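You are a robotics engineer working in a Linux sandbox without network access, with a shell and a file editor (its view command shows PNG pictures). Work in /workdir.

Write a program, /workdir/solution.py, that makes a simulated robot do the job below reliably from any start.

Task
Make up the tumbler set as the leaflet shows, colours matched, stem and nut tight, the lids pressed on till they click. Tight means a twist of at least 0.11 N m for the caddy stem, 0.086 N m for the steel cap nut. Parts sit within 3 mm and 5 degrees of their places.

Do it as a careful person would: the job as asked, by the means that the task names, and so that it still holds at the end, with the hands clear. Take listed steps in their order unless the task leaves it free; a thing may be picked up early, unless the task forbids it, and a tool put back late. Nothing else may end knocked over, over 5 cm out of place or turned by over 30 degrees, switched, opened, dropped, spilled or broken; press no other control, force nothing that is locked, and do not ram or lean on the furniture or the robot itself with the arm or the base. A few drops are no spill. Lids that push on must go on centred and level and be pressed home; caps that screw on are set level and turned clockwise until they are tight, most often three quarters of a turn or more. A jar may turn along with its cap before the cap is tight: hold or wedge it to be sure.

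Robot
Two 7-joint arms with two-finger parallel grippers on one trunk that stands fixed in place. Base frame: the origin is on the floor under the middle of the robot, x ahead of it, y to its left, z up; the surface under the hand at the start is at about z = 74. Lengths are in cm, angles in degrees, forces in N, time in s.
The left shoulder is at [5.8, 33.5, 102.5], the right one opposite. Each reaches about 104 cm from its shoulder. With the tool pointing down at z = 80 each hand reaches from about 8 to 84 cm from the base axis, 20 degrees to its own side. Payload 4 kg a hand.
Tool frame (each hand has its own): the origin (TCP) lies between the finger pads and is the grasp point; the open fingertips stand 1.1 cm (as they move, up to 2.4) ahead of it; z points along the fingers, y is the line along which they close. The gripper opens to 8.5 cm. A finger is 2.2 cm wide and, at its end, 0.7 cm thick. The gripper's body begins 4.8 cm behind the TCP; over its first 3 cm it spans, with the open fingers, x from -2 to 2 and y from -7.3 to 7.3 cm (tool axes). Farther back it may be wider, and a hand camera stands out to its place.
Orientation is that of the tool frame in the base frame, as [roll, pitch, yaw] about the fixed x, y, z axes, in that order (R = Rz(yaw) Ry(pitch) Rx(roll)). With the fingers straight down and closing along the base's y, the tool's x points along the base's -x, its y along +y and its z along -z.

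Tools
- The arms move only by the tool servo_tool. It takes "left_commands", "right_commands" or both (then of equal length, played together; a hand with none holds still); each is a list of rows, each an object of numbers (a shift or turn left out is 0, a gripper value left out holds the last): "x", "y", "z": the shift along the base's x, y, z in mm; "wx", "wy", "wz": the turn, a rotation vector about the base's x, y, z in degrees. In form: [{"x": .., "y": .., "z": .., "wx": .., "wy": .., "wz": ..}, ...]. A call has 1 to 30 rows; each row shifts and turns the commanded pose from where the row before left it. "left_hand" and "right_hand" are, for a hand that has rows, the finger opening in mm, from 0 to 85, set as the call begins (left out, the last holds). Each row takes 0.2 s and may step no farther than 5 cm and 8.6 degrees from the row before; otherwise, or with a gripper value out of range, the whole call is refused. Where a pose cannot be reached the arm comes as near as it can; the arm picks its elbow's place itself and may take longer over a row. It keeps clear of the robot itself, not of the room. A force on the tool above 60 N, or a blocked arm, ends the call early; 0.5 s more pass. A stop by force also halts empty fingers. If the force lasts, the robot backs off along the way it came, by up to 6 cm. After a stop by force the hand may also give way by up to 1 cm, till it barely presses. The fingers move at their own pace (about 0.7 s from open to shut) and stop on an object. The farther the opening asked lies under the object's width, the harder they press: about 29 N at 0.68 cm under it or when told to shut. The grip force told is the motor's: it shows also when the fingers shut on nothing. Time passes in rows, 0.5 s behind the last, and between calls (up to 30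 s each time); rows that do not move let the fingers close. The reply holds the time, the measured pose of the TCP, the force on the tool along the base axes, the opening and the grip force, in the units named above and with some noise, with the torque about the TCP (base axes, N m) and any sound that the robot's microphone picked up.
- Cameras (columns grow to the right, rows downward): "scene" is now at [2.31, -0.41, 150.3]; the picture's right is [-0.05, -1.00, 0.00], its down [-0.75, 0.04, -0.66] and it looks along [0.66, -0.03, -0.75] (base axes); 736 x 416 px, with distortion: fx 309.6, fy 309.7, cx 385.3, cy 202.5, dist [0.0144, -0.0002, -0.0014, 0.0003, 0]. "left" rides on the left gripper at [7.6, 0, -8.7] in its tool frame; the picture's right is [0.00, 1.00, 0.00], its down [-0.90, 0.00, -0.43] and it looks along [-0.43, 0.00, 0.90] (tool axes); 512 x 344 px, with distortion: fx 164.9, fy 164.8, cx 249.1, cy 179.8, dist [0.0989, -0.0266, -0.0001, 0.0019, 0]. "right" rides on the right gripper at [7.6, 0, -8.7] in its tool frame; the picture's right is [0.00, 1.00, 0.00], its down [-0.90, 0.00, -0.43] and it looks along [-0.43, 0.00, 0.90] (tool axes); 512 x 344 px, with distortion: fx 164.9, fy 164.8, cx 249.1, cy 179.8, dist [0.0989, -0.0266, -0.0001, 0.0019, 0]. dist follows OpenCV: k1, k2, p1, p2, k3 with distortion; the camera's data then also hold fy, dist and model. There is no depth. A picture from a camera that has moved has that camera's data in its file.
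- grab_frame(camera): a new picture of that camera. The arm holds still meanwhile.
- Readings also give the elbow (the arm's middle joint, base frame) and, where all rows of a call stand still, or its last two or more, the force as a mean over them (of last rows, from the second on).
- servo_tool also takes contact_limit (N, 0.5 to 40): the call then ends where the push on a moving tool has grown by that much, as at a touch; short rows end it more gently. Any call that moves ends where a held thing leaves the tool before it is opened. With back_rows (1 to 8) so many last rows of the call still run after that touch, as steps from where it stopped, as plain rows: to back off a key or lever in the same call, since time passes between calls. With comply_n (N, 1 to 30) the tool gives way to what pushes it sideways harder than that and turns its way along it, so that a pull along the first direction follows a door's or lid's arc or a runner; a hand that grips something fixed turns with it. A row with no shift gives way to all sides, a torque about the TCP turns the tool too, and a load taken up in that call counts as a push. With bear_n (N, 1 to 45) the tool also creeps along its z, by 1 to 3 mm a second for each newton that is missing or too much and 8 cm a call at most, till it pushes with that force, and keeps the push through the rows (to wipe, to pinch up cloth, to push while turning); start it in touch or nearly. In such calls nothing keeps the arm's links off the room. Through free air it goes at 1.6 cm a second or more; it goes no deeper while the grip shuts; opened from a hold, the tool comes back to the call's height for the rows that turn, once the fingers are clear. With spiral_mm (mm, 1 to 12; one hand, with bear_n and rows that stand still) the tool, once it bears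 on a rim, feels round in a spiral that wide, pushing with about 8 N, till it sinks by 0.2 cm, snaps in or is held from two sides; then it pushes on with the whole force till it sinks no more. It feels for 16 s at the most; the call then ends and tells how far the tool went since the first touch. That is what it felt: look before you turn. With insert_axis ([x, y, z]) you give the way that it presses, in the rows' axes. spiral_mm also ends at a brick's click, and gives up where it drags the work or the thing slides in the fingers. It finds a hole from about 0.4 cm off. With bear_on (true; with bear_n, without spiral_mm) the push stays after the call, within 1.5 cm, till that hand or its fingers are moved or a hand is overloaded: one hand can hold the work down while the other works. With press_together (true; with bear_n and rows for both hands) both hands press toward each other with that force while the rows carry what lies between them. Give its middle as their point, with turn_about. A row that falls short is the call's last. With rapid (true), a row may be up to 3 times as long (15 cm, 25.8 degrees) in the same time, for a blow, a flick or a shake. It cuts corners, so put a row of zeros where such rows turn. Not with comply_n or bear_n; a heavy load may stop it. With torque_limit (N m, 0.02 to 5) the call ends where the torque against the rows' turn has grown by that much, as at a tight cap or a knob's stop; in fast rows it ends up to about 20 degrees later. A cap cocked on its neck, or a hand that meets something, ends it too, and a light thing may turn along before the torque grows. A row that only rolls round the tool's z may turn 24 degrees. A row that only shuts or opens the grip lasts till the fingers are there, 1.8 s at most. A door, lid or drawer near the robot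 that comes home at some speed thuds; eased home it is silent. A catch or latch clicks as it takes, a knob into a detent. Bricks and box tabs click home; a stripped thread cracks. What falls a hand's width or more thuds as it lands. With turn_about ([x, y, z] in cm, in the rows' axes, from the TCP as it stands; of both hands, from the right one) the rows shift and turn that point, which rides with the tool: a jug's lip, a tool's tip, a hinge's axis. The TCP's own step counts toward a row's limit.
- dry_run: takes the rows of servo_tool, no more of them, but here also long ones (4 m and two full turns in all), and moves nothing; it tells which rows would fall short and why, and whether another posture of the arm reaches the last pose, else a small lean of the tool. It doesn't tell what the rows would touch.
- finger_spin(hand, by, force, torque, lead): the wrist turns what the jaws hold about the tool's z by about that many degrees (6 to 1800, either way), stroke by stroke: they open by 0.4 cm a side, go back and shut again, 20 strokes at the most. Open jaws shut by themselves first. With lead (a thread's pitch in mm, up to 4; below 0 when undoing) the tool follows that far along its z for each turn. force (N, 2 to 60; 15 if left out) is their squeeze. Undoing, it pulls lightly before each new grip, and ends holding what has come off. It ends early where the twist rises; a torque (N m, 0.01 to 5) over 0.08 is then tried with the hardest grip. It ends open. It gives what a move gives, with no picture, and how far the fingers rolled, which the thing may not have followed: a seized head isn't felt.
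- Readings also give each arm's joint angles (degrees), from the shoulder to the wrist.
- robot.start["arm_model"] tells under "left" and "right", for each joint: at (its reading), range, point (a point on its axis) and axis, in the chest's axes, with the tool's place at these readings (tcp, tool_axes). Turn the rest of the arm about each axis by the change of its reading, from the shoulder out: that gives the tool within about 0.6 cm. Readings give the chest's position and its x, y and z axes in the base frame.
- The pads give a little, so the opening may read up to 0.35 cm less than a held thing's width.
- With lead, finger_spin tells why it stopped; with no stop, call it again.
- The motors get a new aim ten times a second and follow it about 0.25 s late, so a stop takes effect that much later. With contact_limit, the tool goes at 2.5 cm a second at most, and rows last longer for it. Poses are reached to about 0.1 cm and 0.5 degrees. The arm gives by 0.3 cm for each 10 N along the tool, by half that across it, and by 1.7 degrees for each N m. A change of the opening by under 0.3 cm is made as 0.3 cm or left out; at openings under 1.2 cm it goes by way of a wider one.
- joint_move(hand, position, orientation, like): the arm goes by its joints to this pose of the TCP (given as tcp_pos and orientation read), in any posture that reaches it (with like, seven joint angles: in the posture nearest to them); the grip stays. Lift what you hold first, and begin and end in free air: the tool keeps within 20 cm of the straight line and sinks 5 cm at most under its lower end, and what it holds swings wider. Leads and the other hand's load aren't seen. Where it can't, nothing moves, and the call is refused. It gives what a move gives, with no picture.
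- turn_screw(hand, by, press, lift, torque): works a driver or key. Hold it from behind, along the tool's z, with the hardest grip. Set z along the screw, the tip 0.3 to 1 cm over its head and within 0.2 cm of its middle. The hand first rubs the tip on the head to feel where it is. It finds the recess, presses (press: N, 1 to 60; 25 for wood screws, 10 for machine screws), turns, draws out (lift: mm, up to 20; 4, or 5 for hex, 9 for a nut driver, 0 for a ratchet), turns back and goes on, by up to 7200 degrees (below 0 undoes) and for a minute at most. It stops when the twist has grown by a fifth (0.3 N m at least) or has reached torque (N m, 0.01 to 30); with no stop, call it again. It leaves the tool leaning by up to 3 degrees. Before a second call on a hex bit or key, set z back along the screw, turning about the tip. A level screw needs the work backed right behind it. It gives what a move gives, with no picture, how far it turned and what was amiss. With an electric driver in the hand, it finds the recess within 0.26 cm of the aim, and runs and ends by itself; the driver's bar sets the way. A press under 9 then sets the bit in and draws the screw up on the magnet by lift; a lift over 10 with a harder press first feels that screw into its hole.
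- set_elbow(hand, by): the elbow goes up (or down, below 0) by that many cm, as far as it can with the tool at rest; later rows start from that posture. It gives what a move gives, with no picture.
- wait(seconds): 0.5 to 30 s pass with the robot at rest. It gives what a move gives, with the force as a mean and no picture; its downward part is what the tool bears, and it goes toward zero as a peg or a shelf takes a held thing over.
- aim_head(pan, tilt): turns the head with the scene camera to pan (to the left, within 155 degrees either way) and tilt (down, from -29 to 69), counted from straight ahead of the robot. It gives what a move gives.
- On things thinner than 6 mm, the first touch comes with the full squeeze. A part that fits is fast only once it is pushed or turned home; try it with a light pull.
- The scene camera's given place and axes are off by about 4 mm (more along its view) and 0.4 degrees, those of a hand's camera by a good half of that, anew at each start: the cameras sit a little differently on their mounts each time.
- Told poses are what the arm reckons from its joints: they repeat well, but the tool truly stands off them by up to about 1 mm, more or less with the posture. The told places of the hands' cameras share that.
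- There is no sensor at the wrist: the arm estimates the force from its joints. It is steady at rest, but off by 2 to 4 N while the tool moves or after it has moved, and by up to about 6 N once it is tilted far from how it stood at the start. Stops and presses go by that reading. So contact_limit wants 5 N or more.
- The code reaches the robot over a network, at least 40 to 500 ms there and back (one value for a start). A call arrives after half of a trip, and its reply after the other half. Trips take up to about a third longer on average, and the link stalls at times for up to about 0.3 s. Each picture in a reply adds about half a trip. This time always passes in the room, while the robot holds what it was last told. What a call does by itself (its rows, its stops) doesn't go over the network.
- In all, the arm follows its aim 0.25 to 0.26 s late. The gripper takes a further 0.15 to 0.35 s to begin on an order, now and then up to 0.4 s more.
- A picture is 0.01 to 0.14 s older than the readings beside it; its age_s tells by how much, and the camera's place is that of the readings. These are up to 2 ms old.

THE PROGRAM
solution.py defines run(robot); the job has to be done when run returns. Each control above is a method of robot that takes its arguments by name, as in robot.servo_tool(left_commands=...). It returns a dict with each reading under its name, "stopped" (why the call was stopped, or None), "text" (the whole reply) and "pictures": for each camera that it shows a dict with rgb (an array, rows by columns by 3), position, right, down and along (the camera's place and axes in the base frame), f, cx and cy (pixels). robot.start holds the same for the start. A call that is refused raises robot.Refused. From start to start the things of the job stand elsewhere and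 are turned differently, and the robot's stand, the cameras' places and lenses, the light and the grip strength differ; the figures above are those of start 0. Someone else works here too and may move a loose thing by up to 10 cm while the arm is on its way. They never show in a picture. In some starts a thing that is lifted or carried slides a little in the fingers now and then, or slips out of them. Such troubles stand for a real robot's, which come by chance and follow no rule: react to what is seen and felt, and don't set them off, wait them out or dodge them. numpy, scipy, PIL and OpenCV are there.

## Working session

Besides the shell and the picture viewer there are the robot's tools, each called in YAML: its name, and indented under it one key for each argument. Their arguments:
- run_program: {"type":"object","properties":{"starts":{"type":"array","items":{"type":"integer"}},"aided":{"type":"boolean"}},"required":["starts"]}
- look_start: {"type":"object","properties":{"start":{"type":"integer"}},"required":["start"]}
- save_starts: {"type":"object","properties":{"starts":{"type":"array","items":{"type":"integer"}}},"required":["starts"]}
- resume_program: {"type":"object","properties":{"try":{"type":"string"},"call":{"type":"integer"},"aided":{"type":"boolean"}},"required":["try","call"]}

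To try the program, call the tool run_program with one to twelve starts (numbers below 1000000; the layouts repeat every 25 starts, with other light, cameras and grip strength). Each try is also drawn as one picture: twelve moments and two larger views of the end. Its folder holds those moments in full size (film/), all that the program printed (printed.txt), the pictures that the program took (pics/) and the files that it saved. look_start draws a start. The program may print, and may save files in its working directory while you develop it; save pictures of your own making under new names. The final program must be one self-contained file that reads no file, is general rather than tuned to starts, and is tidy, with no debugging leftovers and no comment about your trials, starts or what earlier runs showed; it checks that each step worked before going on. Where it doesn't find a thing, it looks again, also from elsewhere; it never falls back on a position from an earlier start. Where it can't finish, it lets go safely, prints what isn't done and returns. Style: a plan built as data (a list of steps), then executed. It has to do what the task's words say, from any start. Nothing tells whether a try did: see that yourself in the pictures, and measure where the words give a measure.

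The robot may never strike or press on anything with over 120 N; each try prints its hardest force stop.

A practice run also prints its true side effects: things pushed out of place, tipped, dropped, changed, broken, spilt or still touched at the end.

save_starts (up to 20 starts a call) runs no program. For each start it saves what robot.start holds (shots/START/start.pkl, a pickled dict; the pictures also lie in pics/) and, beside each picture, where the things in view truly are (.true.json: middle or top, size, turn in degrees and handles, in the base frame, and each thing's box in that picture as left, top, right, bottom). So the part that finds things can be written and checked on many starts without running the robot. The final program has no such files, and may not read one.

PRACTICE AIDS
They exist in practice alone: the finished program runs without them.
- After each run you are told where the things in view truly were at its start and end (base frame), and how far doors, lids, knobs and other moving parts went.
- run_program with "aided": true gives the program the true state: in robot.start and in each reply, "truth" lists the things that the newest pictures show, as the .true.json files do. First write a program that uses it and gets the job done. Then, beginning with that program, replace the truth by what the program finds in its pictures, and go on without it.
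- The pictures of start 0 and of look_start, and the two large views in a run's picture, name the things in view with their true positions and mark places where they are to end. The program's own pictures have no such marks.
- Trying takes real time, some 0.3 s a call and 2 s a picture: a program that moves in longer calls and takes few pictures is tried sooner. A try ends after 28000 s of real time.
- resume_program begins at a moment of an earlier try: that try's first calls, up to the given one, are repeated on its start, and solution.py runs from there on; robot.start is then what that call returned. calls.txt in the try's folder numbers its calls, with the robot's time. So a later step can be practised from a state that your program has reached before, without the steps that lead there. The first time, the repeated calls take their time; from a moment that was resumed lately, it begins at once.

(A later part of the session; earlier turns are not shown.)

```bash
cd /workdir; sed -n 420,480p src/20_vision.py; cat src/30_arm.py
```

```text
    """The places that have much of the part's colour to spare, those near where it was last seen first."""
    places = grid(*WORK_AREA, [TRAY_RIM + 0.5])
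    chart = from_above(view, colour_chart(view, part, others), TRAY_RIM + 0.5)
    amount = cv2.GaussianBlur(chart, (0, 0), 1.0 + part.shape.radius).ravel() * (places[:, 0] < 84)
    if part.last_seen is not None:
        amount *= 1 - flat(places - part.last_seen) / 80
    while amount.max() > 0.25:
        place = places[amount.argmax()]
        amount[flat(places - place) < 3 + part.shape.height / 2] = 0
        yield place


def frames_along(axes):
    """For each unit vector, a rotation matrix that has it as its z."""
    across = unit(np.cross([0.36, 0.48, 0.8], axes))
    return np.stack([np.cross(across, axes), across, axes], axis=-1)


def poses_by_colour(views, part, others, around, floor):
    """A few unlike poses near a place that put the part on its colour in all the views, each either way up.

    Random poses are bred from the best so far of each slant; `floor` gives the height of the surface under places.
    """
    charts = [cv2.GaussianBlur(np.maximum(colour_chart(view, part, others), 0.4 - 0.4 * view.unexplained(others)),
                               (0, 0), 1.5) for view in views]
    random, half, radius = np.random.default_rng(0), part.shape.height / 2, part.shape.radius
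    wide, bottom, top = max(part.shape.sections, key=lambda section: section[0] * (section[2] - section[1]))
    levels = np.linspace(-0.5, 0.5, 2 if radius > half / 3 else 6) * (top - bottom - 0.1 * half)
    skin = np.concatenate([ring(32 // len(levels)) * 0.97 * wide + UP * level for level in levels])
    slants = np.concatenate([[UP], ring(6) + UP * 1.7, ring(10) + UP * 0.6, ring(12)[:6]])

    def resting(middles, axes):
        return floor(middles) + half * abs(axes[:, 2]) + radius * flat(axes)

    axes = unit(random.normal(size=(24000, 3)) * np.array([[1, 1, 1], [1, 1, 0], [0, 0, 1]])[np.arange(24000) % 3])
    middles = around + random.normal(0, 1.5 + half / 3, axes.shape)
    middles[:, 2] = resting(middles, axes) + np.maximum(random.normal(-0.5, 2, len(axes)), 0)
    for scatter in (0.8, 0.6, 0.45, 0.33, 0.25, 0.18, 0.13, 0.1, 0.07, 0.0):
        points = middles[:, None] + skin @ frames_along(axes).transpose(0, 2, 1)
        scores = np.mean([view.read(chart, points).mean(axis=1) for view, chart in zip(views, charts)], axis=0)
        order = np.argsort(0.1 * np.maximum(resting(middles, axes) - middles[:, 2] - 1.0, 0) - scores)
        firsts = np.sort(np.unique(abs(axes[order] @ unit(slants).T).argmax(axis=1), return_index=True)[1])
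        best = np.repeat(order[np.r_[firsts, :10]], 120) if scatter else order[firsts[:4]]
        middles = middles[best] + random.normal(0, scatter, (len(best), 3))
        axes = unit(axes[best] + random.normal(0, 0.8 * scatter / max(half, radius), (len(best), 3)))
    return [Pose(middle - (top + bottom) / 2 * axis, frames_along(axis))
            for middle, along in zip(middles, axes) for axis in (along, -along)]


def measure_anyhow(views, part, poses, others):
    """The best fit of a part's outline from any of some rough poses."""
    random, pivot = np.random.default_rng(0), UP * part.shape.height / 2
    swing, fits = 25 / max(pivot[2], part.shape.radius), []
    for pose in poses:
        for scale in (1.0, 0.4):
            freedom = Freedom((0.5, 0.5, 0.5, swing, swing, 0.001), pose.rot, pivot)
            changes = random.normal(size=(1500, 6)) * freedom.spread * scale / 2
            pose = best_match(views, part, pose, changes, freedom, others)[0]
        fits.append(measure(views, part, pose, freedom, others))
    return max(fits, key=lambda fit: fit.points * (fit.support - 0.45))

# ----------------------------------------------------------------------------------------------
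# The arms
# ----------------------------------------------------------------------------------------------

UPPER_ARM, FOREARM, WRIST_TO_TCP = 42.08, 31.43, 31.0
LONGEST_REACH = 72.6
WIDEST_WRIST_BEND = 110.0
USUAL_SWIVEL = 45.0
OPEN = 8.5


@dataclass
class Stance:
    """A tool pose with level jaws: the camera lies toward `azimuth`, and the hand leans that way by `lean`."""
    pos: np.ndarray
    azimuth: float
    lean: float

    @classmethod
    def of(cls, pose):
        return cls(pose.pos, math.degrees(math.atan2(pose.rot[0, 1], -pose.rot[1, 1])),
                   math.degrees(math.atan2(-pose.rot[2, 0], -pose.rot[2, 2])))

    @classmethod
    def aimed(cls, point, ahead, azimuth, lean):
        """The stance that has a point on its axis, so far ahead of the TCP."""
        return cls(point - ahead * cls(point, azimuth, lean).pose.axis, azimuth, lean)

    @property
    def pose(self):
        azimuth, lean = math.radians(self.azimuth), math.radians(self.lean)
        out = np.array([math.cos(azimuth), math.sin(azimuth), 0.0])
        return Pose(self.pos, np.array([out * math.cos(lean) - UP * math.sin(lean), [out[1], -out[0], 0.0],
                                        -out * math.sin(lean) - UP * math.cos(lean)]).T)

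    @property
    def values(self):
        return np.r_[self.pos, self.azimuth, self.lean]

    def shifted(self, by):
        return replace(self, pos=self.pos + by)

    def raised(self, by):
        return self.shifted(UP * by)

    def line_to(self, other, stride):
        """Stances along the straight way to another, no more than `stride` and 8 degrees apart."""
        shift, swing, tip = other.pos - self.pos, other.azimuth - self.azimuth, other.lean - self.lean
        count = max(1, math.ceil(max(np.linalg.norm(shift) / stride, math.hypot(swing, tip) / min(8.0, 4 * stride))))
        return [Stance(self.pos + share * shift, self.azimuth + share * swing, self.lean + share * tip)
                for share in np.arange(1, count + 1) / count]


class Chain:
    """The kinematics of one arm."""

    def __init__(self, start, side):
        model, chest = start["arm_model"][side], np.array(start["chest position"], float)
        self.rest, self.limits = np.array(model["at"], float), np.array(model["range"], float)
        self.points, self.axes = np.array(model["point"]) + chest, unit(np.array(model["axis"], float))
        self.tool = Pose(np.array(model["tcp"]) + chest, np.array(model["tool_axes"], float).T)
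        self.shoulder = self.points[1]
        self.outward = 1.0 if side == "left" else -1.0

    def forward(self, joints):
        """The tool's pose and the elbow's place at these joint angles, and how the tool moves with each joint."""
        link, points, axes = Pose(np.zeros(3)), [], []
        for point, axis, rot in zip(self.points, self.axes, turn(self.axes * (joints - self.rest)[:, None])):
            points.append(link.place(point))
            axes.append(link.rot @ axis)
            link = link @ Pose(point - rot @ point, rot)
        tool = link @ self.tool
        return tool, points[3], np.vstack([np.cross(axes, tool.pos - np.array(points)).T / 100, np.transpose(axes)])

    def follow(self, joints, stances):
        """How many of the stances the arm gets through before a joint nears its end or the elbow strays."""
        lowest, highest = np.minimum(self.limits[:, 0] + 4, joints), np.maximum(self.limits[:, 1] - 4, joints)
        for count, stance in enumerate(stances):
            goal = stance.pose
            for _ in range(5):
                tool, elbow, rates = self.forward(joints)
                miss = np.r_[(goal.pos - tool.pos) / 100, Rotation.from_matrix(goal.rot @ tool.rot.T).as_rotvec()]
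                change = np.degrees(rates.T @ np.linalg.solve(rates @ rates.T + 1e-6 * np.eye(6), miss))
                joints = joints + change * min(1.0, 8 / max(abs(change).max(), 1e-9))
                if abs(change).max() < 2:
                    break
            strayed = count > 8 and np.linalg.norm(elbow - self.posture(goal)[0]) > 14
            if strayed or abs(change).max() > 4 or np.any(joints < lowest - 0.5) or np.any(joints > highest + 0.5):
                return count
        return len(stances)

    def posture(self, pose):
        """Where the elbow and the wrist are at a tool pose, with the elbow swung outward as usual."""
        wrist = pose.pos - WRIST_TO_TCP * pose.axis
        span, line = np.linalg.norm(wrist - self.shoulder), unit(wrist - self.shoulder)
        along = (span ** 2 + UPPER_ARM ** 2 - FOREARM ** 2) / (2 * span)
        across = turn(-line * self.outward * USUAL_SWIVEL) @ unit(UP - line * line[2])
        return self.shoulder + along * line + math.sqrt(max(UPPER_ARM ** 2 - along ** 2, 0)) * across, wrist

    def ease(self, stance):
        """How far a stance lies within the arm's reach and the wrist's bend, in cm; below zero it is out."""
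        pose = stance.pose
        elbow, wrist = self.posture(pose)
        bend = math.degrees(math.acos(np.clip(unit(wrist - elbow) @ pose.axis, -1, 1)))
        span = np.linalg.norm(wrist - self.shoulder)
        return min(LONGEST_REACH - span, span - 32, (WIDEST_WRIST_BEND - bend) / 2, (bend - 18) / 2)

    def roll(self, stance):
        """The angle of the last joint at a stance."""
        pose = stance.pose
        elbow, wrist = self.posture(pose)
        hinge = np.cross(wrist - elbow, pose.axis) @ pose.rot
        return math.degrees(math.atan2(-self.outward * hinge[0], -hinge[1]))


@dataclass
class Hand:
    """A gripper at an opening; `load` is the part that it holds, and `hold` that part's pose in the tool frame."""
    chain: Chain
    width: float
    load: Part = None
    hold: Pose = None


class Link:
    """The robot's controls, with its newest readings."""

    def __init__(self, robot):
        self.robot, self.readings = robot, dict(robot.start)

    def call(self, control, **arguments):
        try:
            reply = getattr(self.robot, control)(**arguments)
        except self.robot.Refused as refusal:
            raise Trouble(f"{control} was refused: {refusal}") from None
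        self.readings.update(reply)
        return reply

    def picture(self, camera):
        return self.call("grab_frame", camera=camera)["pictures"][camera]


class Arm:
    """One arm with its gripper and camera."""

    def __init__(self, link, side):
        self.link, self.side = link, side
        self.chain = Chain(link.robot.start, side)
        self.aim = self.pose
        self.seat = self.pose.inverse() @ View(link.robot.start["pictures"][side]).told
        self.mount = self.balance = self.load = self.hold = self.held_width = None

    def read(self, name):
        return np.array(self.link.readings[f"{self.side}_{name}"], float)

    @property
    def pose(self):
        return Pose(self.read("tcp_pos"), Rotation.from_euler("xyz", self.read("orientation"), degrees=True).as_matrix())

    @property
    def stance(self):
        return Stance.of(self.pose)

    @property
    def width(self):
        return float(self.read("width"))

    @property
    def hand(self):
        return Hand(self.chain, self.width, self.load, self.hold)

    def near_turn(self, stance):
        """The stance, with its azimuth counted the short way round from the present one."""
        now = Stance.of(self.aim).azimuth
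        return replace(stance, azimuth=now + wrap(stance.azimuth - now))

    def servo(self, rows, **options):
        """Send rows to the arm, and notice if what it holds has left the fingers."""
        reply = self.link.call("servo_tool", **{f"{self.side}_commands": rows}, **options)
        if reply["stopped"] or "bear_n" in options:
            self.aim = self.pose
        if self.load and ("left the tool" in reply["text"] or self.width < self.held_width - 0.7):
            part, self.load = self.load, None
            part.last_seen, part.pose, part.squash = (self.pose @ self.hold).pos, None, 1.0
            raise Trouble(f"the {part.name} slipped out of the fingers")
        return reply

    def play(self, stances, **options):
        """Send the tool through the stances, one row each; returns the last reply."""
        for first in range(0, len(stances), 30):
            rows = []
            for stance in stances[first:first + 30]:
                goal = stance.pose
                twist = Rotation.from_matrix(goal.rot @ self.aim.rot.T).as_rotvec(degrees=True)
                values = np.round(np.r_[10 * (goal.pos - self.aim.pos), twist], 4)
                rows.append(dict(zip(("x", "y", "z", "wx", "wy", "wz"), values.tolist())))
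                self.aim = goal
            reply = self.servo(rows, **options)
            if reply["stopped"] or np.linalg.norm(self.pose.pos - self.aim.pos) > 1.5:
                self.aim = self.pose
                break
        return reply

    def sweep(self, corners):
        """Go through free air from corner to corner, putting the elbow back in its place whenever it strays."""
        stances = [stance for first, second in zip(corners, corners[1:])
                   for stance in first.line_to(second, 2.5 if self.load else 3.5) + [second]]
        while stances:
            self.tidy_elbow()
            count = min(max(self.chain.follow(self.read("joint angles"), stances), 2), len(stances))
            stopped = self.play(stances[:count])["stopped"]
            if stopped or np.linalg.norm(self.pose.pos - stances[count - 1].pos) > 1.5:
                raise Trouble(f"the {self.side} hand did not get through: {stopped or 'out of reach'}")
            stances = stances[count:]
        self.tidy_elbow()

    def glide(self, goal, stride=2.0, **options):
        """Move straight to a stance."""
        return self.play(Stance.of(self.aim).line_to(self.near_turn(goal), stride), **options)

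    def stay(self, rows, **options):
        """Rows that stand still."""
        return self.servo([{"x": 0.0}] * rows, **options)

    def spin(self, by, **options):
        """Turn the tool about the upright through its TCP; above zero is anticlockwise from above."""
        count = math.ceil(abs(by) / 8)
        for first in range(0, count, 30):
            if self.servo([{"wz": float(by / count)}] * min(30, count - first), **options)["stopped"]:
                break
        self.aim = self.pose

    def rise(self, by):
        """Go straight up, also after a press, which leaves the arm's own aim lower than the tool."""
        goal = Stance.of(self.aim).raised(by)
        self.glide(goal, 0.8)
        self.aim = self.pose
        if self.aim.pos[2] < goal.pos[2] - 0.3:
            self.glide(goal, 0.8)

    def holding_upright(self, foot, azimuth):
        """The stance in which the held part stands upright on a place."""
        stance = Stance(foot, azimuth, math.degrees(math.atan2(-self.hold.axis[0], -self.hold.axis[2])))
        return stance.shifted(-stance.pose.rot @ self.hold.pos)

    def settle(self, goal, within=0.06):
        """Come to rest on a stance in free air, as exactly as the joints allow."""
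        for _ in range(3):
            goal = self.near_turn(goal)
            self.play(Stance.of(self.aim).line_to(goal, 1.5) + [goal] * 3)
            if np.linalg.norm(self.pose.pos - goal.pos) < within:
                return
            self.aim = self.pose
        if np.linalg.norm(self.pose.pos - goal.pos) > 0.5:
            raise Trouble(f"the {self.side} hand does not get to its place")

    def jaws(self, width):
        """Set the opening and wait for the fingers."""
        return self.stay(1, **{f"{self.side}_hand": float(np.clip(10 * width, 0, 85))})

    def swing_to(self, stance, joints):
        """Go by the joints to a stance, in the posture nearest to the given one."""
        orientation = Rotation.from_matrix(stance.pose.rot).as_euler("xyz", degrees=True)
        self.link.call("joint_move", hand=self.side, position=stance.pos.tolist(), orientation=orientation.tolist(),
                       like=[float(angle) for angle in joints])
        self.aim = self.pose

    def tidy_elbow(self):
        rise = self.chain.posture(self.pose)[0][2] - self.read("elbow")[2]
        if abs(rise) > 3.0:
            self.link.call("set_elbow", hand=self.side, by=float(rise))
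            self.aim = self.pose

    def look(self):
        view = View(self.link.picture(self.side), self.mount, balance=self.balance)
        view.hand = (view.told @ self.seat.inverse(), self.width)
        if self.load:
            self.load.pose = view.hand[0] @ self.hold
        return view
```

```bash
cd /workdir; cat src/40_room.py src/50_bench.py src/70_plan.py; cat dev/tail_run.py; cat dev/build.sh
```

```text
# ----------------------------------------------------------------------------------------------
# Keeping clear of things
# ----------------------------------------------------------------------------------------------

BOX_CORNERS = grid([0, 1], [0, 1], [0, 1])
LEAFLET = grid([83.5], np.arange(-24.0, 22, 2), np.arange(2.0, 36, 2)) @ [[1, 0, 0], [0, 1, 0], [0.3, 0, 1]] + UP * TABLE
WIDE_BERTH = 1.8
STANCE_METRIC = np.array([1, 1, 1, 0.12, 0.25])


class Room:
    """What a hand has to keep clear of: points on the things that stand about, and the surfaces under them."""

    def __init__(self, things, trays, caddy):
        self.things, self.trays, self.caddy = things, trays, caddy
        rims = [tray.place(square_outline(TRAY_HALF, 0.8)) for tray in trays]
        self.points = np.concatenate([thing.skin() for thing in things] + rims + [LEAFLET])

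    def floor(self, places):
        heights = floor_at(places, self.trays)
        if self.caddy.pose:
            heights[abs(self.caddy.pose.local(places)[:, :2]).max(axis=1) < CADDY_HALF + 0.3] = CADDY_TOP
        return heights

    def hand_gap(self, stance, width):
        """How far the hand is from the nearest thing (3 at most), and how high above the surface under it."""
        pose, boxes = stance.pose, hand_boxes(width)
        points = pose.local(self.points)
        points = points[np.all((points > boxes.min(axis=(0, 1)) - 3) & (points < boxes.max(axis=(0, 1)) + 3), axis=1)]
        outside = np.maximum(np.maximum(boxes[:, 0] - points[:, None], points[:, None] - boxes[:, 1]), 0)
        corners = pose.place(boxes[:, BOX_CORNERS, [0, 1, 2]].reshape(-1, 3))
        return np.linalg.norm(outside, axis=2).min(initial=3.0), np.min(corners[:, 2] - self.floor(corners))

    def part_gap(self, part):
        """How far a part is from the nearest thing or surface."""
        points = part.pose.local(self.points)
        gaps = [np.hypot(np.maximum(flat(points) - radius, 0),
                         np.maximum(abs(points[:, 2] - (top + bottom) / 2) - (top - bottom) / 2, 0)).min()
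                for radius, bottom, top in part.shape.sections]
        rims = np.concatenate(part.hulls(0))
        return min(*gaps, np.min(rims[:, 2] - self.floor(rims)))

    def gap(self, hand, stance):
        """How far a hand, with what it holds, would be from everything."""
        gaps = self.hand_gap(stance, hand.width)
        return min(*gaps, self.part_gap(replace(hand.load, pose=stance.pose @ hand.hold)) if hand.load else 3.0)

    def in_sight(self, points, eye):
        """The share of the points that nothing hides from the eye."""
        return 1 - np.mean(np.any([thing.blocks(thing.pose.local(points), thing.pose.local(eye), 0.0)
                                   for thing in self.things], axis=0))

    def route(self, hand, start, goal):
        """The corners of a free way between two stances, or None.

        An empty hand likes to travel high; a loaded one keeps low and over the table, where a fall does least harm.
        """
        chain = hand.chain
        swing = chain.outward * (chain.roll(start) - chain.roll(goal))
        ends = (start, replace(goal, azimuth=start.azimuth + swing + wrap(goal.azimuth - start.azimuth - swing)))
        gaps = [self.gap(hand, end) for end in ends]
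        least_ease = min(0.0, chain.ease(start) - 0.1)
        nearest = min(TABLE_FRONT + 3.5, start.pos[0] - 0.5, goal.pos[0] - 0.5) if hand.load else 35.0

        def free(stance):
            apart = [np.linalg.norm((stance.values - end.values) * STANCE_METRIC) for end in ends]
            berth = min(WIDE_BERTH, *(gap - 0.2 + 0.08 * way for gap, way in zip(gaps, apart)))
            return (stance.pos[0] > nearest and chain.ease(stance) > least_ease
                    and (abs(chain.roll(stance)) < 168 or apart[0] < 1.5) and self.gap(hand, stance) > berth)

        def burden(stance):
            strain = 1 + 0.2 * max(2 - chain.ease(stance), 0)
            if hand.load:
                return strain + 0.04 * (stance.pos[2] - TABLE) + 0.15 * max(TABLE_FRONT + 9 - stance.pos[0], 0)
            return strain + 0.15 * max(92 - stance.pos[2], 0)

        def passable(first, second):
            return all(map(free, middle_first(stances[first].line_to(stances[second], 1.2))))

        for count, spread in ((250, 8), (900, 14)):
            stances = list(ends) + [stance for stance in waypoints(*ends, count, spread) if free(stance)]
            places = np.array([stance.values for stance in stances]) * STANCE_METRIC
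            burdens = np.array([burden(stance) for stance in stances])
            lengths = np.linalg.norm(places - places[:, None], axis=2)
            order = cheapest_way(lengths * (burdens + burdens[:, None]) / 2 + 2, passable)
            if order:
                return [stances[index] for index in order]
        return None


def waypoints(start, goal, count, spread):
    """Stances that a way may pass: straight above its ends, and scattered about and above the line between them."""
    random = np.random.default_rng(0)
    shares = np.clip(random.uniform(-0.4, 1.4, (count, 1)) + random.normal(0, 0.25, (count, 2)), 0, 1)
    values = start.values + shares[:, [0, 0, 0, 1, 1]] * (goal.values - start.values)
    scatter = random.normal(size=(count, 5)) * [1, 0.7, 1.6, 2, 0] * random.uniform(1, spread, (count, 1))
    scatter[:, 2] = abs(scatter[:, 2])
    values[:, 4] *= random.choice([1, 1, 0.5, 0], count)
    return [end.raised(rise) for end in (start, goal) for rise in (2, 4, 7, 10, 14, 19)] + [
        Stance(row[:3], row[3], row[4]) for row in values + scatter]


def middle_first(items):
    """The items in an order that samples the whole list early."""
    return [items[index - 1] for index in sorted(range(1, len(items) + 1), key=lambda index: -(index & -index))]


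def cheapest_way(costs, passable):
    """A cheap chain of points from point 0 to point 1 whose links are passable, or None."""
    passable = cache(passable)
    near = costs <= np.sort(costs, axis=1)[:, :14].max(axis=1)
    near[:2] = True
    links = np.where(near | near.T, costs, np.inf)
    while True:
        total, before = dijkstra(links, indices=1, return_predecessors=True)
        if not np.isfinite(total[0]):
            return None
        order = [0]
        while order[-1] != 1:
            order.append(int(before[order[-1]]))
        blocked = next((link for link in zip(order, order[1:]) if not passable(*link)), None)
        if blocked is None:
            break
        links[blocked] = links[blocked[::-1]] = np.inf
    for index in range(len(order) - 2, 0, -1):
        first, middle, last = order[index - 1:index + 2]
        if costs[first, last] < costs[first, middle] + costs[middle, last] and passable(first, last):
            del order[index]
    return order


# ----------------------------------------------------------------------------------------------
# What is known of the table
# ----------------------------------------------------------------------------------------------

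class Bench:
    """The caddy, the trays and the parts, where they were last seen; a part that is not found has no pose."""

    def __init__(self):
        self.caddy, self.trays = Caddy(None), {}
        self.parts = [Part(kind, colour) for kind in ("tumbler", "boot", "lid") for colour in COLOURS]
        self.parts += [Part("stem", "wood"), Part("grip", "brown")] + [Part("holder", "wood") for _ in COLOURS]
        self.parts += [Part("straw", "steel") for _ in COLOURS] + [Part("nut", "steel"), Part("pin", "steel")]

    def of_kind(self, kind):
        return [part for part in self.parts if part.kind == kind]

    def part(self, kind, colour=None):
        return next(part for part in self.of_kind(kind) if colour in (None, part.colour))

    def things(self, *but):
        return [thing for thing in [self.caddy] + self.parts if thing.pose is not None and thing not in but]

    def loose(self, *but):
        """The parts that stand or lie about."""
        return self.things(self.caddy, *self.caddy.parts, *but)

    def room(self, *but):
        return Room(self.things(*but), list(self.trays.values()), self.caddy)

    def fill_stands(self):
        """As the kit comes, a straw stands in each holder and the stem on a pin."""
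        for straw, holder in zip(self.of_kind("straw"), self.of_kind("holder")):
            straw.pose = holder.pose
        self.part("pin").pose = self.part("stem").pose

    def search(self, view, parts):
        """Look anywhere in a view for those of the parts that have no pose."""
        trays = list(self.trays.values())
        spot_all(view, [part for part in parts if part.pose is None and part.colour in TINTS], trays, self.things())

    def spot_near(self, view, part, within):
        """Where a standing part shows best near its place, how well, and the other things that count in the view."""
        others = [thing for thing in self.things(part) if flat(thing.pose.pos - part.pose.pos) > 1.0]
        return *spot(view, part, list(self.trays.values()), others, part.pose.pos, within), others

    def sighted(self, view, part, within=1.2, needed=0.55):
        """Whether a standing part shows near its place; if so its pose is measured anew."""
        pose, score, others = self.spot_near(view, part, within)
        if not score > needed:
            return False
        fit = measure([view], part, pose, others=others, search=0.6)
        part.pose = fit.pose if fit.good else pose
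        return True

    def note_moves(self, view, *but):
        """Follow any coloured part that a view shows to have left its place."""
        for part in self.loose(*but):
            if part.colour in TINTS and part.kind != "holder" and self.spot_near(view, part, 1.2)[1] < 0.3:
                self.sighted(view, part, 11.0, 0.8)

    def caddy_sighted(self, view, *but):
        """Whether the caddy, with what is fitted to it, shows at or near its place; if so it is measured anew."""
        caddy, others = self.caddy, self.loose(*but)
        for shift, step, swing in ((0.3, 0.1, 2), (1.8, 0.2, 24)):
            near = steps(shift, step)
            start = best_match([view], caddy, caddy.pose, grid(near, near, [0], [0], [0], steps(swing, 2)), others=others)
            fit = measure([view], caddy, start[0], LYING_FLAT, others)
            LOG("caddy", len(caddy.parts), fit.pose.pos - caddy.pose.pos, round(fit.pose.yaw, 1), round(fit.support, 2), fit.points, low=fit.support < 0.7)
            if fit.support > (0.6 if len(caddy.parts) > 3 else 0.75) and fit.points > 40:
                caddy.move_to(fit.pose)
                return True
        return False


# ----------------------------------------------------------------------------------------------
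# The plan
# ----------------------------------------------------------------------------------------------

@dataclass(frozen=True)
class Step:
    aim: str
    action: object
    arguments: tuple = ()


WELL_NAMES = ("far left", "far right", "near right", "near left")
TRIES = 5


def make_plan():
    plan = [Step("find the kit and draw the caddy near", Job.get_bearings),
            Step("set the stem on its stud", Job.fit, ("stem",)),
            Step("screw the stem tight", Job.screw_down, ("stem",)),
            Step("slide the grip on", Job.fit, ("grip",)),
            Step("set the cap nut on", Job.fit, ("nut",)),
            Step("screw the cap nut tight", Job.screw_down, ("nut",))]
    for kind in ("boot", "tumbler", "lid", "straw"):
        for well, name in enumerate(WELL_NAMES):
            plan.append(Step(f"put the {name} {kind} in", Job.fit, (kind, well)))
            if kind == "lid":
                plan.append(Step(f"press the {name} lid till it clicks", Job.press_lid, (well,)))
    return plan + [Step("take the hands away", Job.withdraw)]


def carry_out(job, step):
    """Try a step until it works; returns whether it did."""
    for attempt in range(TRIES):
        try:
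            if attempt:
                job.back_off()
            step.action(job, *step.arguments)
            return True
        except Trouble as trouble:
            print(f"{step.aim}: {trouble}")
    return False


def run(robot):
    job, plan = Job(robot), make_plan()
    for index, step in enumerate(plan):
        if not carry_out(job, step):
            print("Not done:", "; ".join(left.aim for left in plan[index:]))
            return
    print("The tumbler set is made up.")

# ---------------- dev helpers -----------------
import pickle, time, io, os
np.set_printoptions(precision=2, suppress=True, linewidth=200)
_LOG = open('log.txt', 'a'); _print = print; ROBOT = [object()]; Link.n = 0; CLOCK = [0]
def LOG(*a, low=False):
    _print('!' if low else ' ', Link.n, round(CLOCK[0]), *a, file=_LOG, flush=True)
def print(*a):
    LOG('PRINT', *a, low=True); _print(Link.n, *[str(x)[:150] for x in a])
_call = Link.call
def _logged(self, control, **k):
    r = _call(self, control, **k); Link.n += 1; CLOCK[0] = r.get('clock', CLOCK[0])
    if control != 'grab_frame':
        h = k.get('hand') or ('left' if 'left_commands' in k else 'right')
        extra = [l for l in r['text'].split('\n') if not l.startswith(('clock', 'left_', 'right_', 'chest', 'head', 'truth')) and 'joints allow' not in l]
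        opts = {a: b for a, b in k.items() if not a.endswith('commands') and a not in ('hand', 'like', 'position', 'orientation')}
        txt = '|'.join(extra).replace('; the commanded pose now lies on the row\'s line, as far along as the tool got', '').replace('the force on the tool changed by as much as was asked', 'touch')[:170]
        LOG('    .', control[:5], h[0], opts or '', r[h + '_tcp_pos'], 'F', r[h + '_force'], 'w', r[h + '_width'], r[h + '_grasp_force'], txt, low=bool(txt) and not txt.endswith(('touch', 'snap')))
    return r
Link.call = _logged
KINDS = ('Job', 'Bench', 'Arm', 'Link', 'Chain', 'Pose', 'Part', 'Caddy', 'Stance', 'View')
class _P(pickle.Pickler):
    def persistent_id(self, o):
        if o is ROBOT[0]: return 'robot'
        if isinstance(o, type) and globals().get(o.__name__) is o and o.__name__ in KINDS: return o.__name__
class _U(pickle.Unpickler):
    def persistent_load(self, n): return ROBOT[0] if n == 'robot' else globals()[n]
def dump(o, name):
    with open(name, 'wb') as f: _P(f).dump(o)
def undump(name):
    with open(name, 'rb') as f: return _U(f).load()
def checkpoint(job, tag):
    job.link.readings.pop('pictures', None); job.n = Link.n; dump(job, f'ck_{tag}.pkl'); LOG('CHECKPOINT', tag)
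def restore(robot, path):
    ROBOT[0] = robot; job = undump('/workdir/runs/' + path); Link.n = job.n; JOB[0] = job; return job
JOB = [None]; _look = Arm.look
def _saved_look(arm):
    v = _look(arm)
    dump(dict(pic=arm.link.readings['pictures'][arm.side], mount=arm.mount, balance=arm.balance, hand=v.hand, bench=JOB[0].bench, load=arm.load, hold=arm.hold, truth=arm.link.readings.get('truth')), f'v{Link.n:03d}.pkl')
    return v
Arm.look = _saved_look
_carry_out = carry_out
def carry_out(job, step):
    JOB[0] = job; ROBOT[0] = job.link.robot; k = make_plan().index(step)
    checkpoint(job, f'{k:02d}'); LOG('STEP', k, step.aim, 'cpu', round(time.process_time()))
    return _carry_out(job, step)
def go_on(robot, path, last=99):
    job = restore(robot, path)
    for step in make_plan()[int(path[-6:-4]):last + 1]:
        if not carry_out(job, step): print('gave up'); break
    return job
#!/bin/bash
# usage: build.sh [tail files...]   (no tails: final build, LOG lines stripped)
cd /workdir
if [ $# -eq 0 ]; then cat src/[0-9]*.py | grep -v '^ *LOG(' > solution.py; else cat src/[0-9]*.py "$@" > solution.py; fi
python -m py_compile solution.py
```

```bash
cd /workdir; sed -n 1,300p src/60_job.py
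```

```text
# ----------------------------------------------------------------------------------------------
# How the parts are handled
# ----------------------------------------------------------------------------------------------

@dataclass(frozen=True)
class Fitting:
    """How a kind of part is held and where it goes.

    The jaws take it by `diameter`, which may `give`, between the heights `lowest` and `top`, with one of the `leans`.
    When fitted, its foot is `seat` above the caddy's top, having gone `depth` into or over the part of the kind
    `base`. Until it is screwed or pressed home, it stands `proud` of its seat.
    """
    diameter: float
    lowest: float
    top: float
    leans: tuple
    seat: float
    depth: float
    base: str = None
    proud: float = 0.0
    give: float = 0.0

    def stance(self, foot, azimuth, lean):
        tips = self.lowest + 1.1 * abs(math.sin(math.radians(lean)))
        bite = min(1.5, (self.top - tips) / 2 / math.cos(math.radians(lean)))
        pinch = foot + UP * (tips + bite * math.cos(math.radians(lean)))
        return Stance.aimed(pinch, tip_reach(self.diameter) - bite, azimuth, lean)


FITTINGS = {
    "stem": Fitting(1.8, 11.7, 15.0, (0, 8, 15, 25), -0.1, 1.2, proud=0.5),
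    "grip": Fitting(4.4, 0.3, 1.8, (0, 10, 20), 14.9, 2.9, "stem"),
    "nut": Fitting(1.94, 0.4, 1.3, (0,), 16.7, 1.1, "stem", proud=0.6),
    "boot": Fitting(5.0, 1.2, 2.6, (12, 18, 24), -1.0, 1.0, give=1.6),
    "tumbler": Fitting(4.2, 6.5, 9.5, (10, 18, 26, 0), -0.6, 2.2, "boot"),
    "lid": Fitting(4.4, 0.65, 1.7, (0, 8, 15, 22), 8.2, 0.7, "tumbler", proud=0.1),
    "straw": Fitting(1.2, 11.0, 14.2, (20, 10, 30, 0, -10, 40, 50), -0.1, 10.0, "lid"),
}
THREADS = {"stem": (0.125, 1330), "nut": (0.1, 2030)}  # pitch, and the degrees for which the thread surely runs free
SCREW_PRESS = 8.0
STROKE, LONG_STEP, SHORT_STEP = 270.0, 90.0, 16.0
LID_PRESSES = (20, 30, 38, 45)
PRESSING_WIDTH = 1.3
MISSES = ((0, 0), (0, 0), (-0.15, 0), (0.15, 0), (0, 0.15), (0, -0.15), (-0.33, 0), (0.33, 0))  # along and across the pads
SLACK = 1.8
LIFT = 4.0
HOVER = 1.5
PARKED = (42.0, 52.0, 104.0)
PARKED_JOINTS = (-75, 34, -79, 89, 33, 84, 130)
USUAL_ROLL = 130.0
WORKING_X = 58.0
CALIBRATION_VIEWS = ((12, 0, 5), (5, 0, 30), (7, 55, 10), (7, 110, 0))


def reaches(room, arm, stances, width, rise, target, roll=USUAL_ROLL):
    """Those of the stances to which a hand can come down by `rise`, as (merit, stance), the best first.

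    A good one has room round the hand and within its reach, shows the target to the camera, and is near the `roll`.
    """
    found = []
    for stance in stances:
        ease = min(arm.chain.ease(stance), arm.chain.ease(stance.raised(rise + 1)))
        if ease > 0 and abs(arm.chain.roll(stance)) < 162:
            gaps = np.array([room.hand_gap(stance.raised(height), width) for height in np.linspace(0, rise, 4)])
            gap, above_floor = gaps.min(axis=0)
            if gap > 0.3 and above_floor > 0.12:
                sight = room.in_sight(target + 2 * ring(8), stance.raised(rise).pose.place(arm.seat.pos))
                found.append((min(gap, 1.6) + 0.15 * min(ease, 4) + sight - abs(arm.chain.roll(stance) - roll) / 700,
                              stance))
    return sorted(found, key=lambda entry: -entry[0])


class Job:
    def __init__(self, robot):
        self.link = Link(robot)
        self.arms = [Arm(self.link, side) for side in ("left", "right")]
        self.bench = Bench()
        self.turned = {kind: 0.0 for kind in THREADS}

    # -- moving about

    def go(self, arm, choices, rise=0.0):
        """Take a hand to `rise` above the first of the stances that it can get to; returns that stance."""
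        for other in self.arms:
            if other is not arm:
                self.park(other)
        room = self.bench.room(arm.load)
        within_reach = [stance for stance in choices
                        if arm.chain.ease(stance.raised(rise)) > 0 and abs(arm.chain.roll(stance.raised(rise))) < 166]
        for stance in within_reach[:4]:
            corners = room.route(arm.hand, Stance.of(arm.aim), stance.raised(rise))
            LOG("route", arm.side, corners and [c.values.round().astype(int).tolist() for c in corners])
            if corners:
                arm.sweep(corners)
                arm.settle(corners[-1], within=0.3)
                return arm.near_turn(stance)
        raise Trouble(f"the {arm.side} hand finds no free way")

    def park(self, arm):
        """Take a hand aside, out of the other's way and the scene camera's view."""
        parked = Stance(np.array(PARKED) * [1, arm.chain.outward, 1], 180 + 45 * arm.chain.outward, 0)
        if arm.read("joint angles")[1] > 0:
            if np.linalg.norm(arm.pose.pos - parked.pos) < 3:
                return
            corners = self.bench.room(arm.load).route(arm.hand, Stance.of(arm.aim), parked)
            if corners:
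                return arm.sweep(corners)
        if arm.pose.pos[2] < 99:
            raise Trouble(f"the {arm.side} hand finds no way aside")
        arm.swing_to(parked, PARKED_JOINTS)

    def nearest_arm(self, place):
        return min(self.arms, key=lambda arm: flat(arm.pose.pos - place))

    # -- looking over the table

    def scene_view(self):
        for arm in self.arms:
            self.park(arm)
        return View(self.link.picture("scene"))

    def survey(self):
        """Take in the whole table from the head."""
        bench = self.bench = Bench()
        view = self.scene_view()
        caddy = find_caddy(view)
        if caddy is None:
            raise Trouble("the caddy is not to be seen")
        bench.caddy.pose = caddy.pose
        bench.caddy.colours = ring_colours(view, bench.caddy)
        for arm in self.arms:
            tray = find_tray(view, bench.caddy, arm.chain.outward)
            if tray:
                bench.trays[arm.side] = tray
        bench.search(view, bench.parts)
        bench.fill_stands()

    def calibrate(self, arm):
        """Find how the hand's camera sits on its mount, from several views of the caddy's rings."""
        caddy, views = self.bench.caddy, []
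        inward = unit((arm.chain.shoulder - caddy.pose.pos) * [1, 1, 0])
        for height, swing, lean in CALIBRATION_VIEWS:
            self.go(arm, [Stance(caddy.pose.pos + back * inward + UP * height, 180 + arm.chain.outward * swing, lean)
                          for back in (2, 5, 8, 11)])
            views.append(arm.look())
        fit = measure_mount(views, caddy)
        LOG("calibrate", arm.side, fit.pose.pos - caddy.pose.pos, round(fit.support, 2))
        if fit.support < 0.8:
            raise Trouble("the caddy's rings are not where they were seen")
        arm.mount, arm.balance = views[0].told.inverse() @ views[0].pose, views[0].balance
        return Pose(np.r_[fit.pose.pos[:2], CADDY_TOP], turn(UP * fit.pose.yaw))

    def look_over(self, arm):
        """Look down on an arm's side of the table and place what stands there."""
        bench = self.bench
        tray = bench.trays.get(arm.side)
        middle = tray.pos[1] if tray else bench.caddy.pose.pos[1] + 28 * arm.chain.outward
        self.go(arm, [Stance(np.array([x, middle, 100.0]), 180 + 15 * arm.chain.outward, 12) for x in (63, 58)])
        view = arm.look()
        tray = find_tray(view, bench.caddy, arm.chain.outward)
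        if tray:
            bench.trays[arm.side] = tray
        for part in bench.loose():
            if part.kind not in ("straw", "pin") and abs(part.pose.pos[1] - middle) < 30:
                bench.sighted(view, part, 1.8)
        bench.note_moves(view)
        bench.search(view, bench.parts)
        return view

    def get_bearings(self):
        """Find the kit, calibrate the hand cameras on it, and draw the caddy near."""
        left, right = self.arms
        self.survey()
        bench, pose = self.bench, self.calibrate(right)
        shift = pose.pos - bench.caddy.pose.pos
        for part in bench.loose():
            part.pose = part.pose.shifted(shift)
        bench.trays = {side: tray.shifted(shift) for side, tray in bench.trays.items()}
        bench.caddy.pose = pose
        view = self.look_over(right)
        bench.fill_stands()
        pose, score = spot(view, bench.part("nut"), list(bench.trays.values()), bench.things())
        bench.part("nut").pose = pose if score > 0.8 else None
        self.draw_caddy_near(right)
        self.calibrate(left)
        self.look_over(left)
        LOG("missing", [part.name for part in bench.parts if part.pose is None])

    def check_caddy(self, arm):
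        view = arm.look()
        if not self.bench.caddy_sighted(view):
            raise Trouble("the caddy is not where it was")
        return view

    def draw_caddy_near(self, arm):
        """Pinch the wood between the near wells and slide the caddy to where the hands reach over it upright."""
        caddy = self.bench.caddy

        def pinch():
            return Stance.aimed(caddy.pose.place([-4.4, 0, -0.7]), tip_reach(4.1), 180 + caddy.pose.yaw, 0)

        if caddy.pose.pos[0] < WORKING_X + 1.5:
            return
        arm.jaws(5.3)
        self.go(arm, [pinch()], LIFT)
        self.check_caddy(arm)
        stance, shift = pinch(), np.array([WORKING_X - caddy.pose.pos[0], 0, 0])
        arm.settle(stance.raised(1.5), 0.15)
        arm.glide(stance, 0.5, contact_limit=8)
        arm.jaws(3.3)
        arm.glide(stance.shifted(shift), 0.8)
        arm.jaws(5.3)
        caddy.move_to(caddy.pose.shifted(shift))
        arm.settle(stance.shifted(shift).raised(5), 0.3)
        self.check_caddy(arm)

    def find(self, part):
        """Look for a part that is not where it was thought to be."""
        for arm in sorted(self.arms, key=lambda arm: arm is not self.nearest_arm(part.last_seen if part.last_seen is not None else np.array([60, -20, 0]))):
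            view = self.look_over(arm)
            if part.kind == "nut":
                pose, score = spot(view, part, list(self.bench.trays.values()), self.bench.things())
                part.pose = pose if score > 0.8 else None
            if part.pose:
                return
        self.bench.search(self.scene_view(), [part])
        if part.pose is None:
            raise Trouble(f"the {part.name} is not to be found")

    # -- picking up and putting down

    def grasps(self, arm, part, foot, lean, rise, roll=USUAL_ROLL):
        """The stances from which a hand can take a part at a place, or leave it there."""
        fitting = FITTINGS[part.kind]
        stacked = [other for other in self.bench.parts if other.pose and flat(other.pose.pos - foot) < 1.0]
        stances = [arm.holding_upright(foot, azimuth) if arm.load is part else fitting.stance(foot, azimuth, lean)
                   for azimuth in range(0, 360, 10)]
        return reaches(self.bench.room(part, *stacked), arm, stances, fitting.diameter + SLACK, rise,
                       foot + UP * min(fitting.top, rise), roll)

    def choose_grasp(self, part, source, goal, rise, leans=None):
        """The arm and its stances, the best first, that take a part from one place to `rise` above another; or None."""
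        fitting, choices = FITTINGS[part.kind], []
        for arm in self.arms:
            for rank, lean in enumerate(leans or fitting.leans):
                leaving = self.grasps(arm, part, goal, lean, rise)
                taking = leaving and self.grasps(arm, part, source, lean, LIFT, arm.chain.roll(leaving[0][1]))
                if len(taking) > 1 and len(leaving) > 1:
                    choices.append((0.12 * rank - taking[1][0] - leaving[1][0], arm, taking, leaving[0][1]))
        for _, arm, taking, leave in sorted(choices, key=lambda choice: choice[0])[:4]:
            take = taking[0][1]
            hand = Hand(arm.chain, fitting.diameter, part, take.pose.inverse() @ Pose(source))
            if self.bench.room(part).route(hand, take.raised(LIFT), leave.raised(rise)):
                return arm, [stance for _, stance in taking]
        return None

    def carry_to(self, arm, foot, rise):
        """Take the held part to `rise` above a place, upright; returns the azimuth there."""
        grasps = self.grasps(arm, arm.load, foot, None, rise, arm.read("joint angles")[6])
        return self.go(arm, [stance for _, stance in grasps], rise).azimuth

    def sight_before_taking(self, arm, part):
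        """Measure a standing part from just above it; returns whether it is still at its place."""
        bench, view, before = self.bench, arm.look(), part.pose
        bench.note_moves(view, part)
        if part.kind == "straw":
            fit = measure([view], part, before, Freedom((1, 1, 0.001, 2, 2, 0.001)), bench.things(part), 0.5)
            LOG("straw", fit.pose.pos - before.pos, round(fit.pose.tilt, 1), round(fit.support, 2), low=not fit.good)
            part.pose = fit.pose if fit.good else None
        elif not (bench.sighted(view, part) or bench.sighted(view, part, 11.0, 0.75)):
            part.pose = None
        if part.pose is None:
            part.last_seen = before.pos
            raise Trouble(f"the {part.name} is not where it was")
        LOG("sight", part.name, part.pose.pos - before.pos, low=flat(part.pose.pos - before.pos) > 0.6)
        return flat(part.pose.pos - before.pos) < 1.0

    def pick(self, arm, part, stances):
        """Take a standing part from one of the stances and lift it, unless it turns out to have been moved."""
        fitting = FITTINGS[part.kind]
        arm.jaws(OPEN)
        stance = self.go(arm, stances, LIFT)
        if not self.sight_before_taking(arm, part):
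            return
        stance = fitting.stance(part.pose.pos, stance.azimuth, stance.lean)
        arm.jaws(fitting.diameter + SLACK)
        arm.glide(stance.raised(0.5), 0.6, contact_limit=10)
        if arm.pose.pos[2] > stance.pos[2] + 0.9:
            raise Trouble(f"the fingers met something on their way to the {part.name}")
        arm.settle(stance)
        arm.jaws(0)
        LOG("grip", part.name, arm.side, stance.values, arm.width, arm.read("grasp_force"))
        if not fitting.diameter - fitting.give - 0.45 < arm.width < fitting.diameter + 0.3:
            raise Trouble(f"the jaws missed the {part.name}")
        part.pose = Pose(part.pose.pos, turn(UP * stance.azimuth))
        part.squash = min(1.0, (arm.width + 0.1) / fitting.diameter) if fitting.give else 1.0
        arm.load, arm.hold, arm.held_width = part, arm.pose.inverse() @ part.pose, arm.width
        arm.hold.pos[1] = 0.0
```

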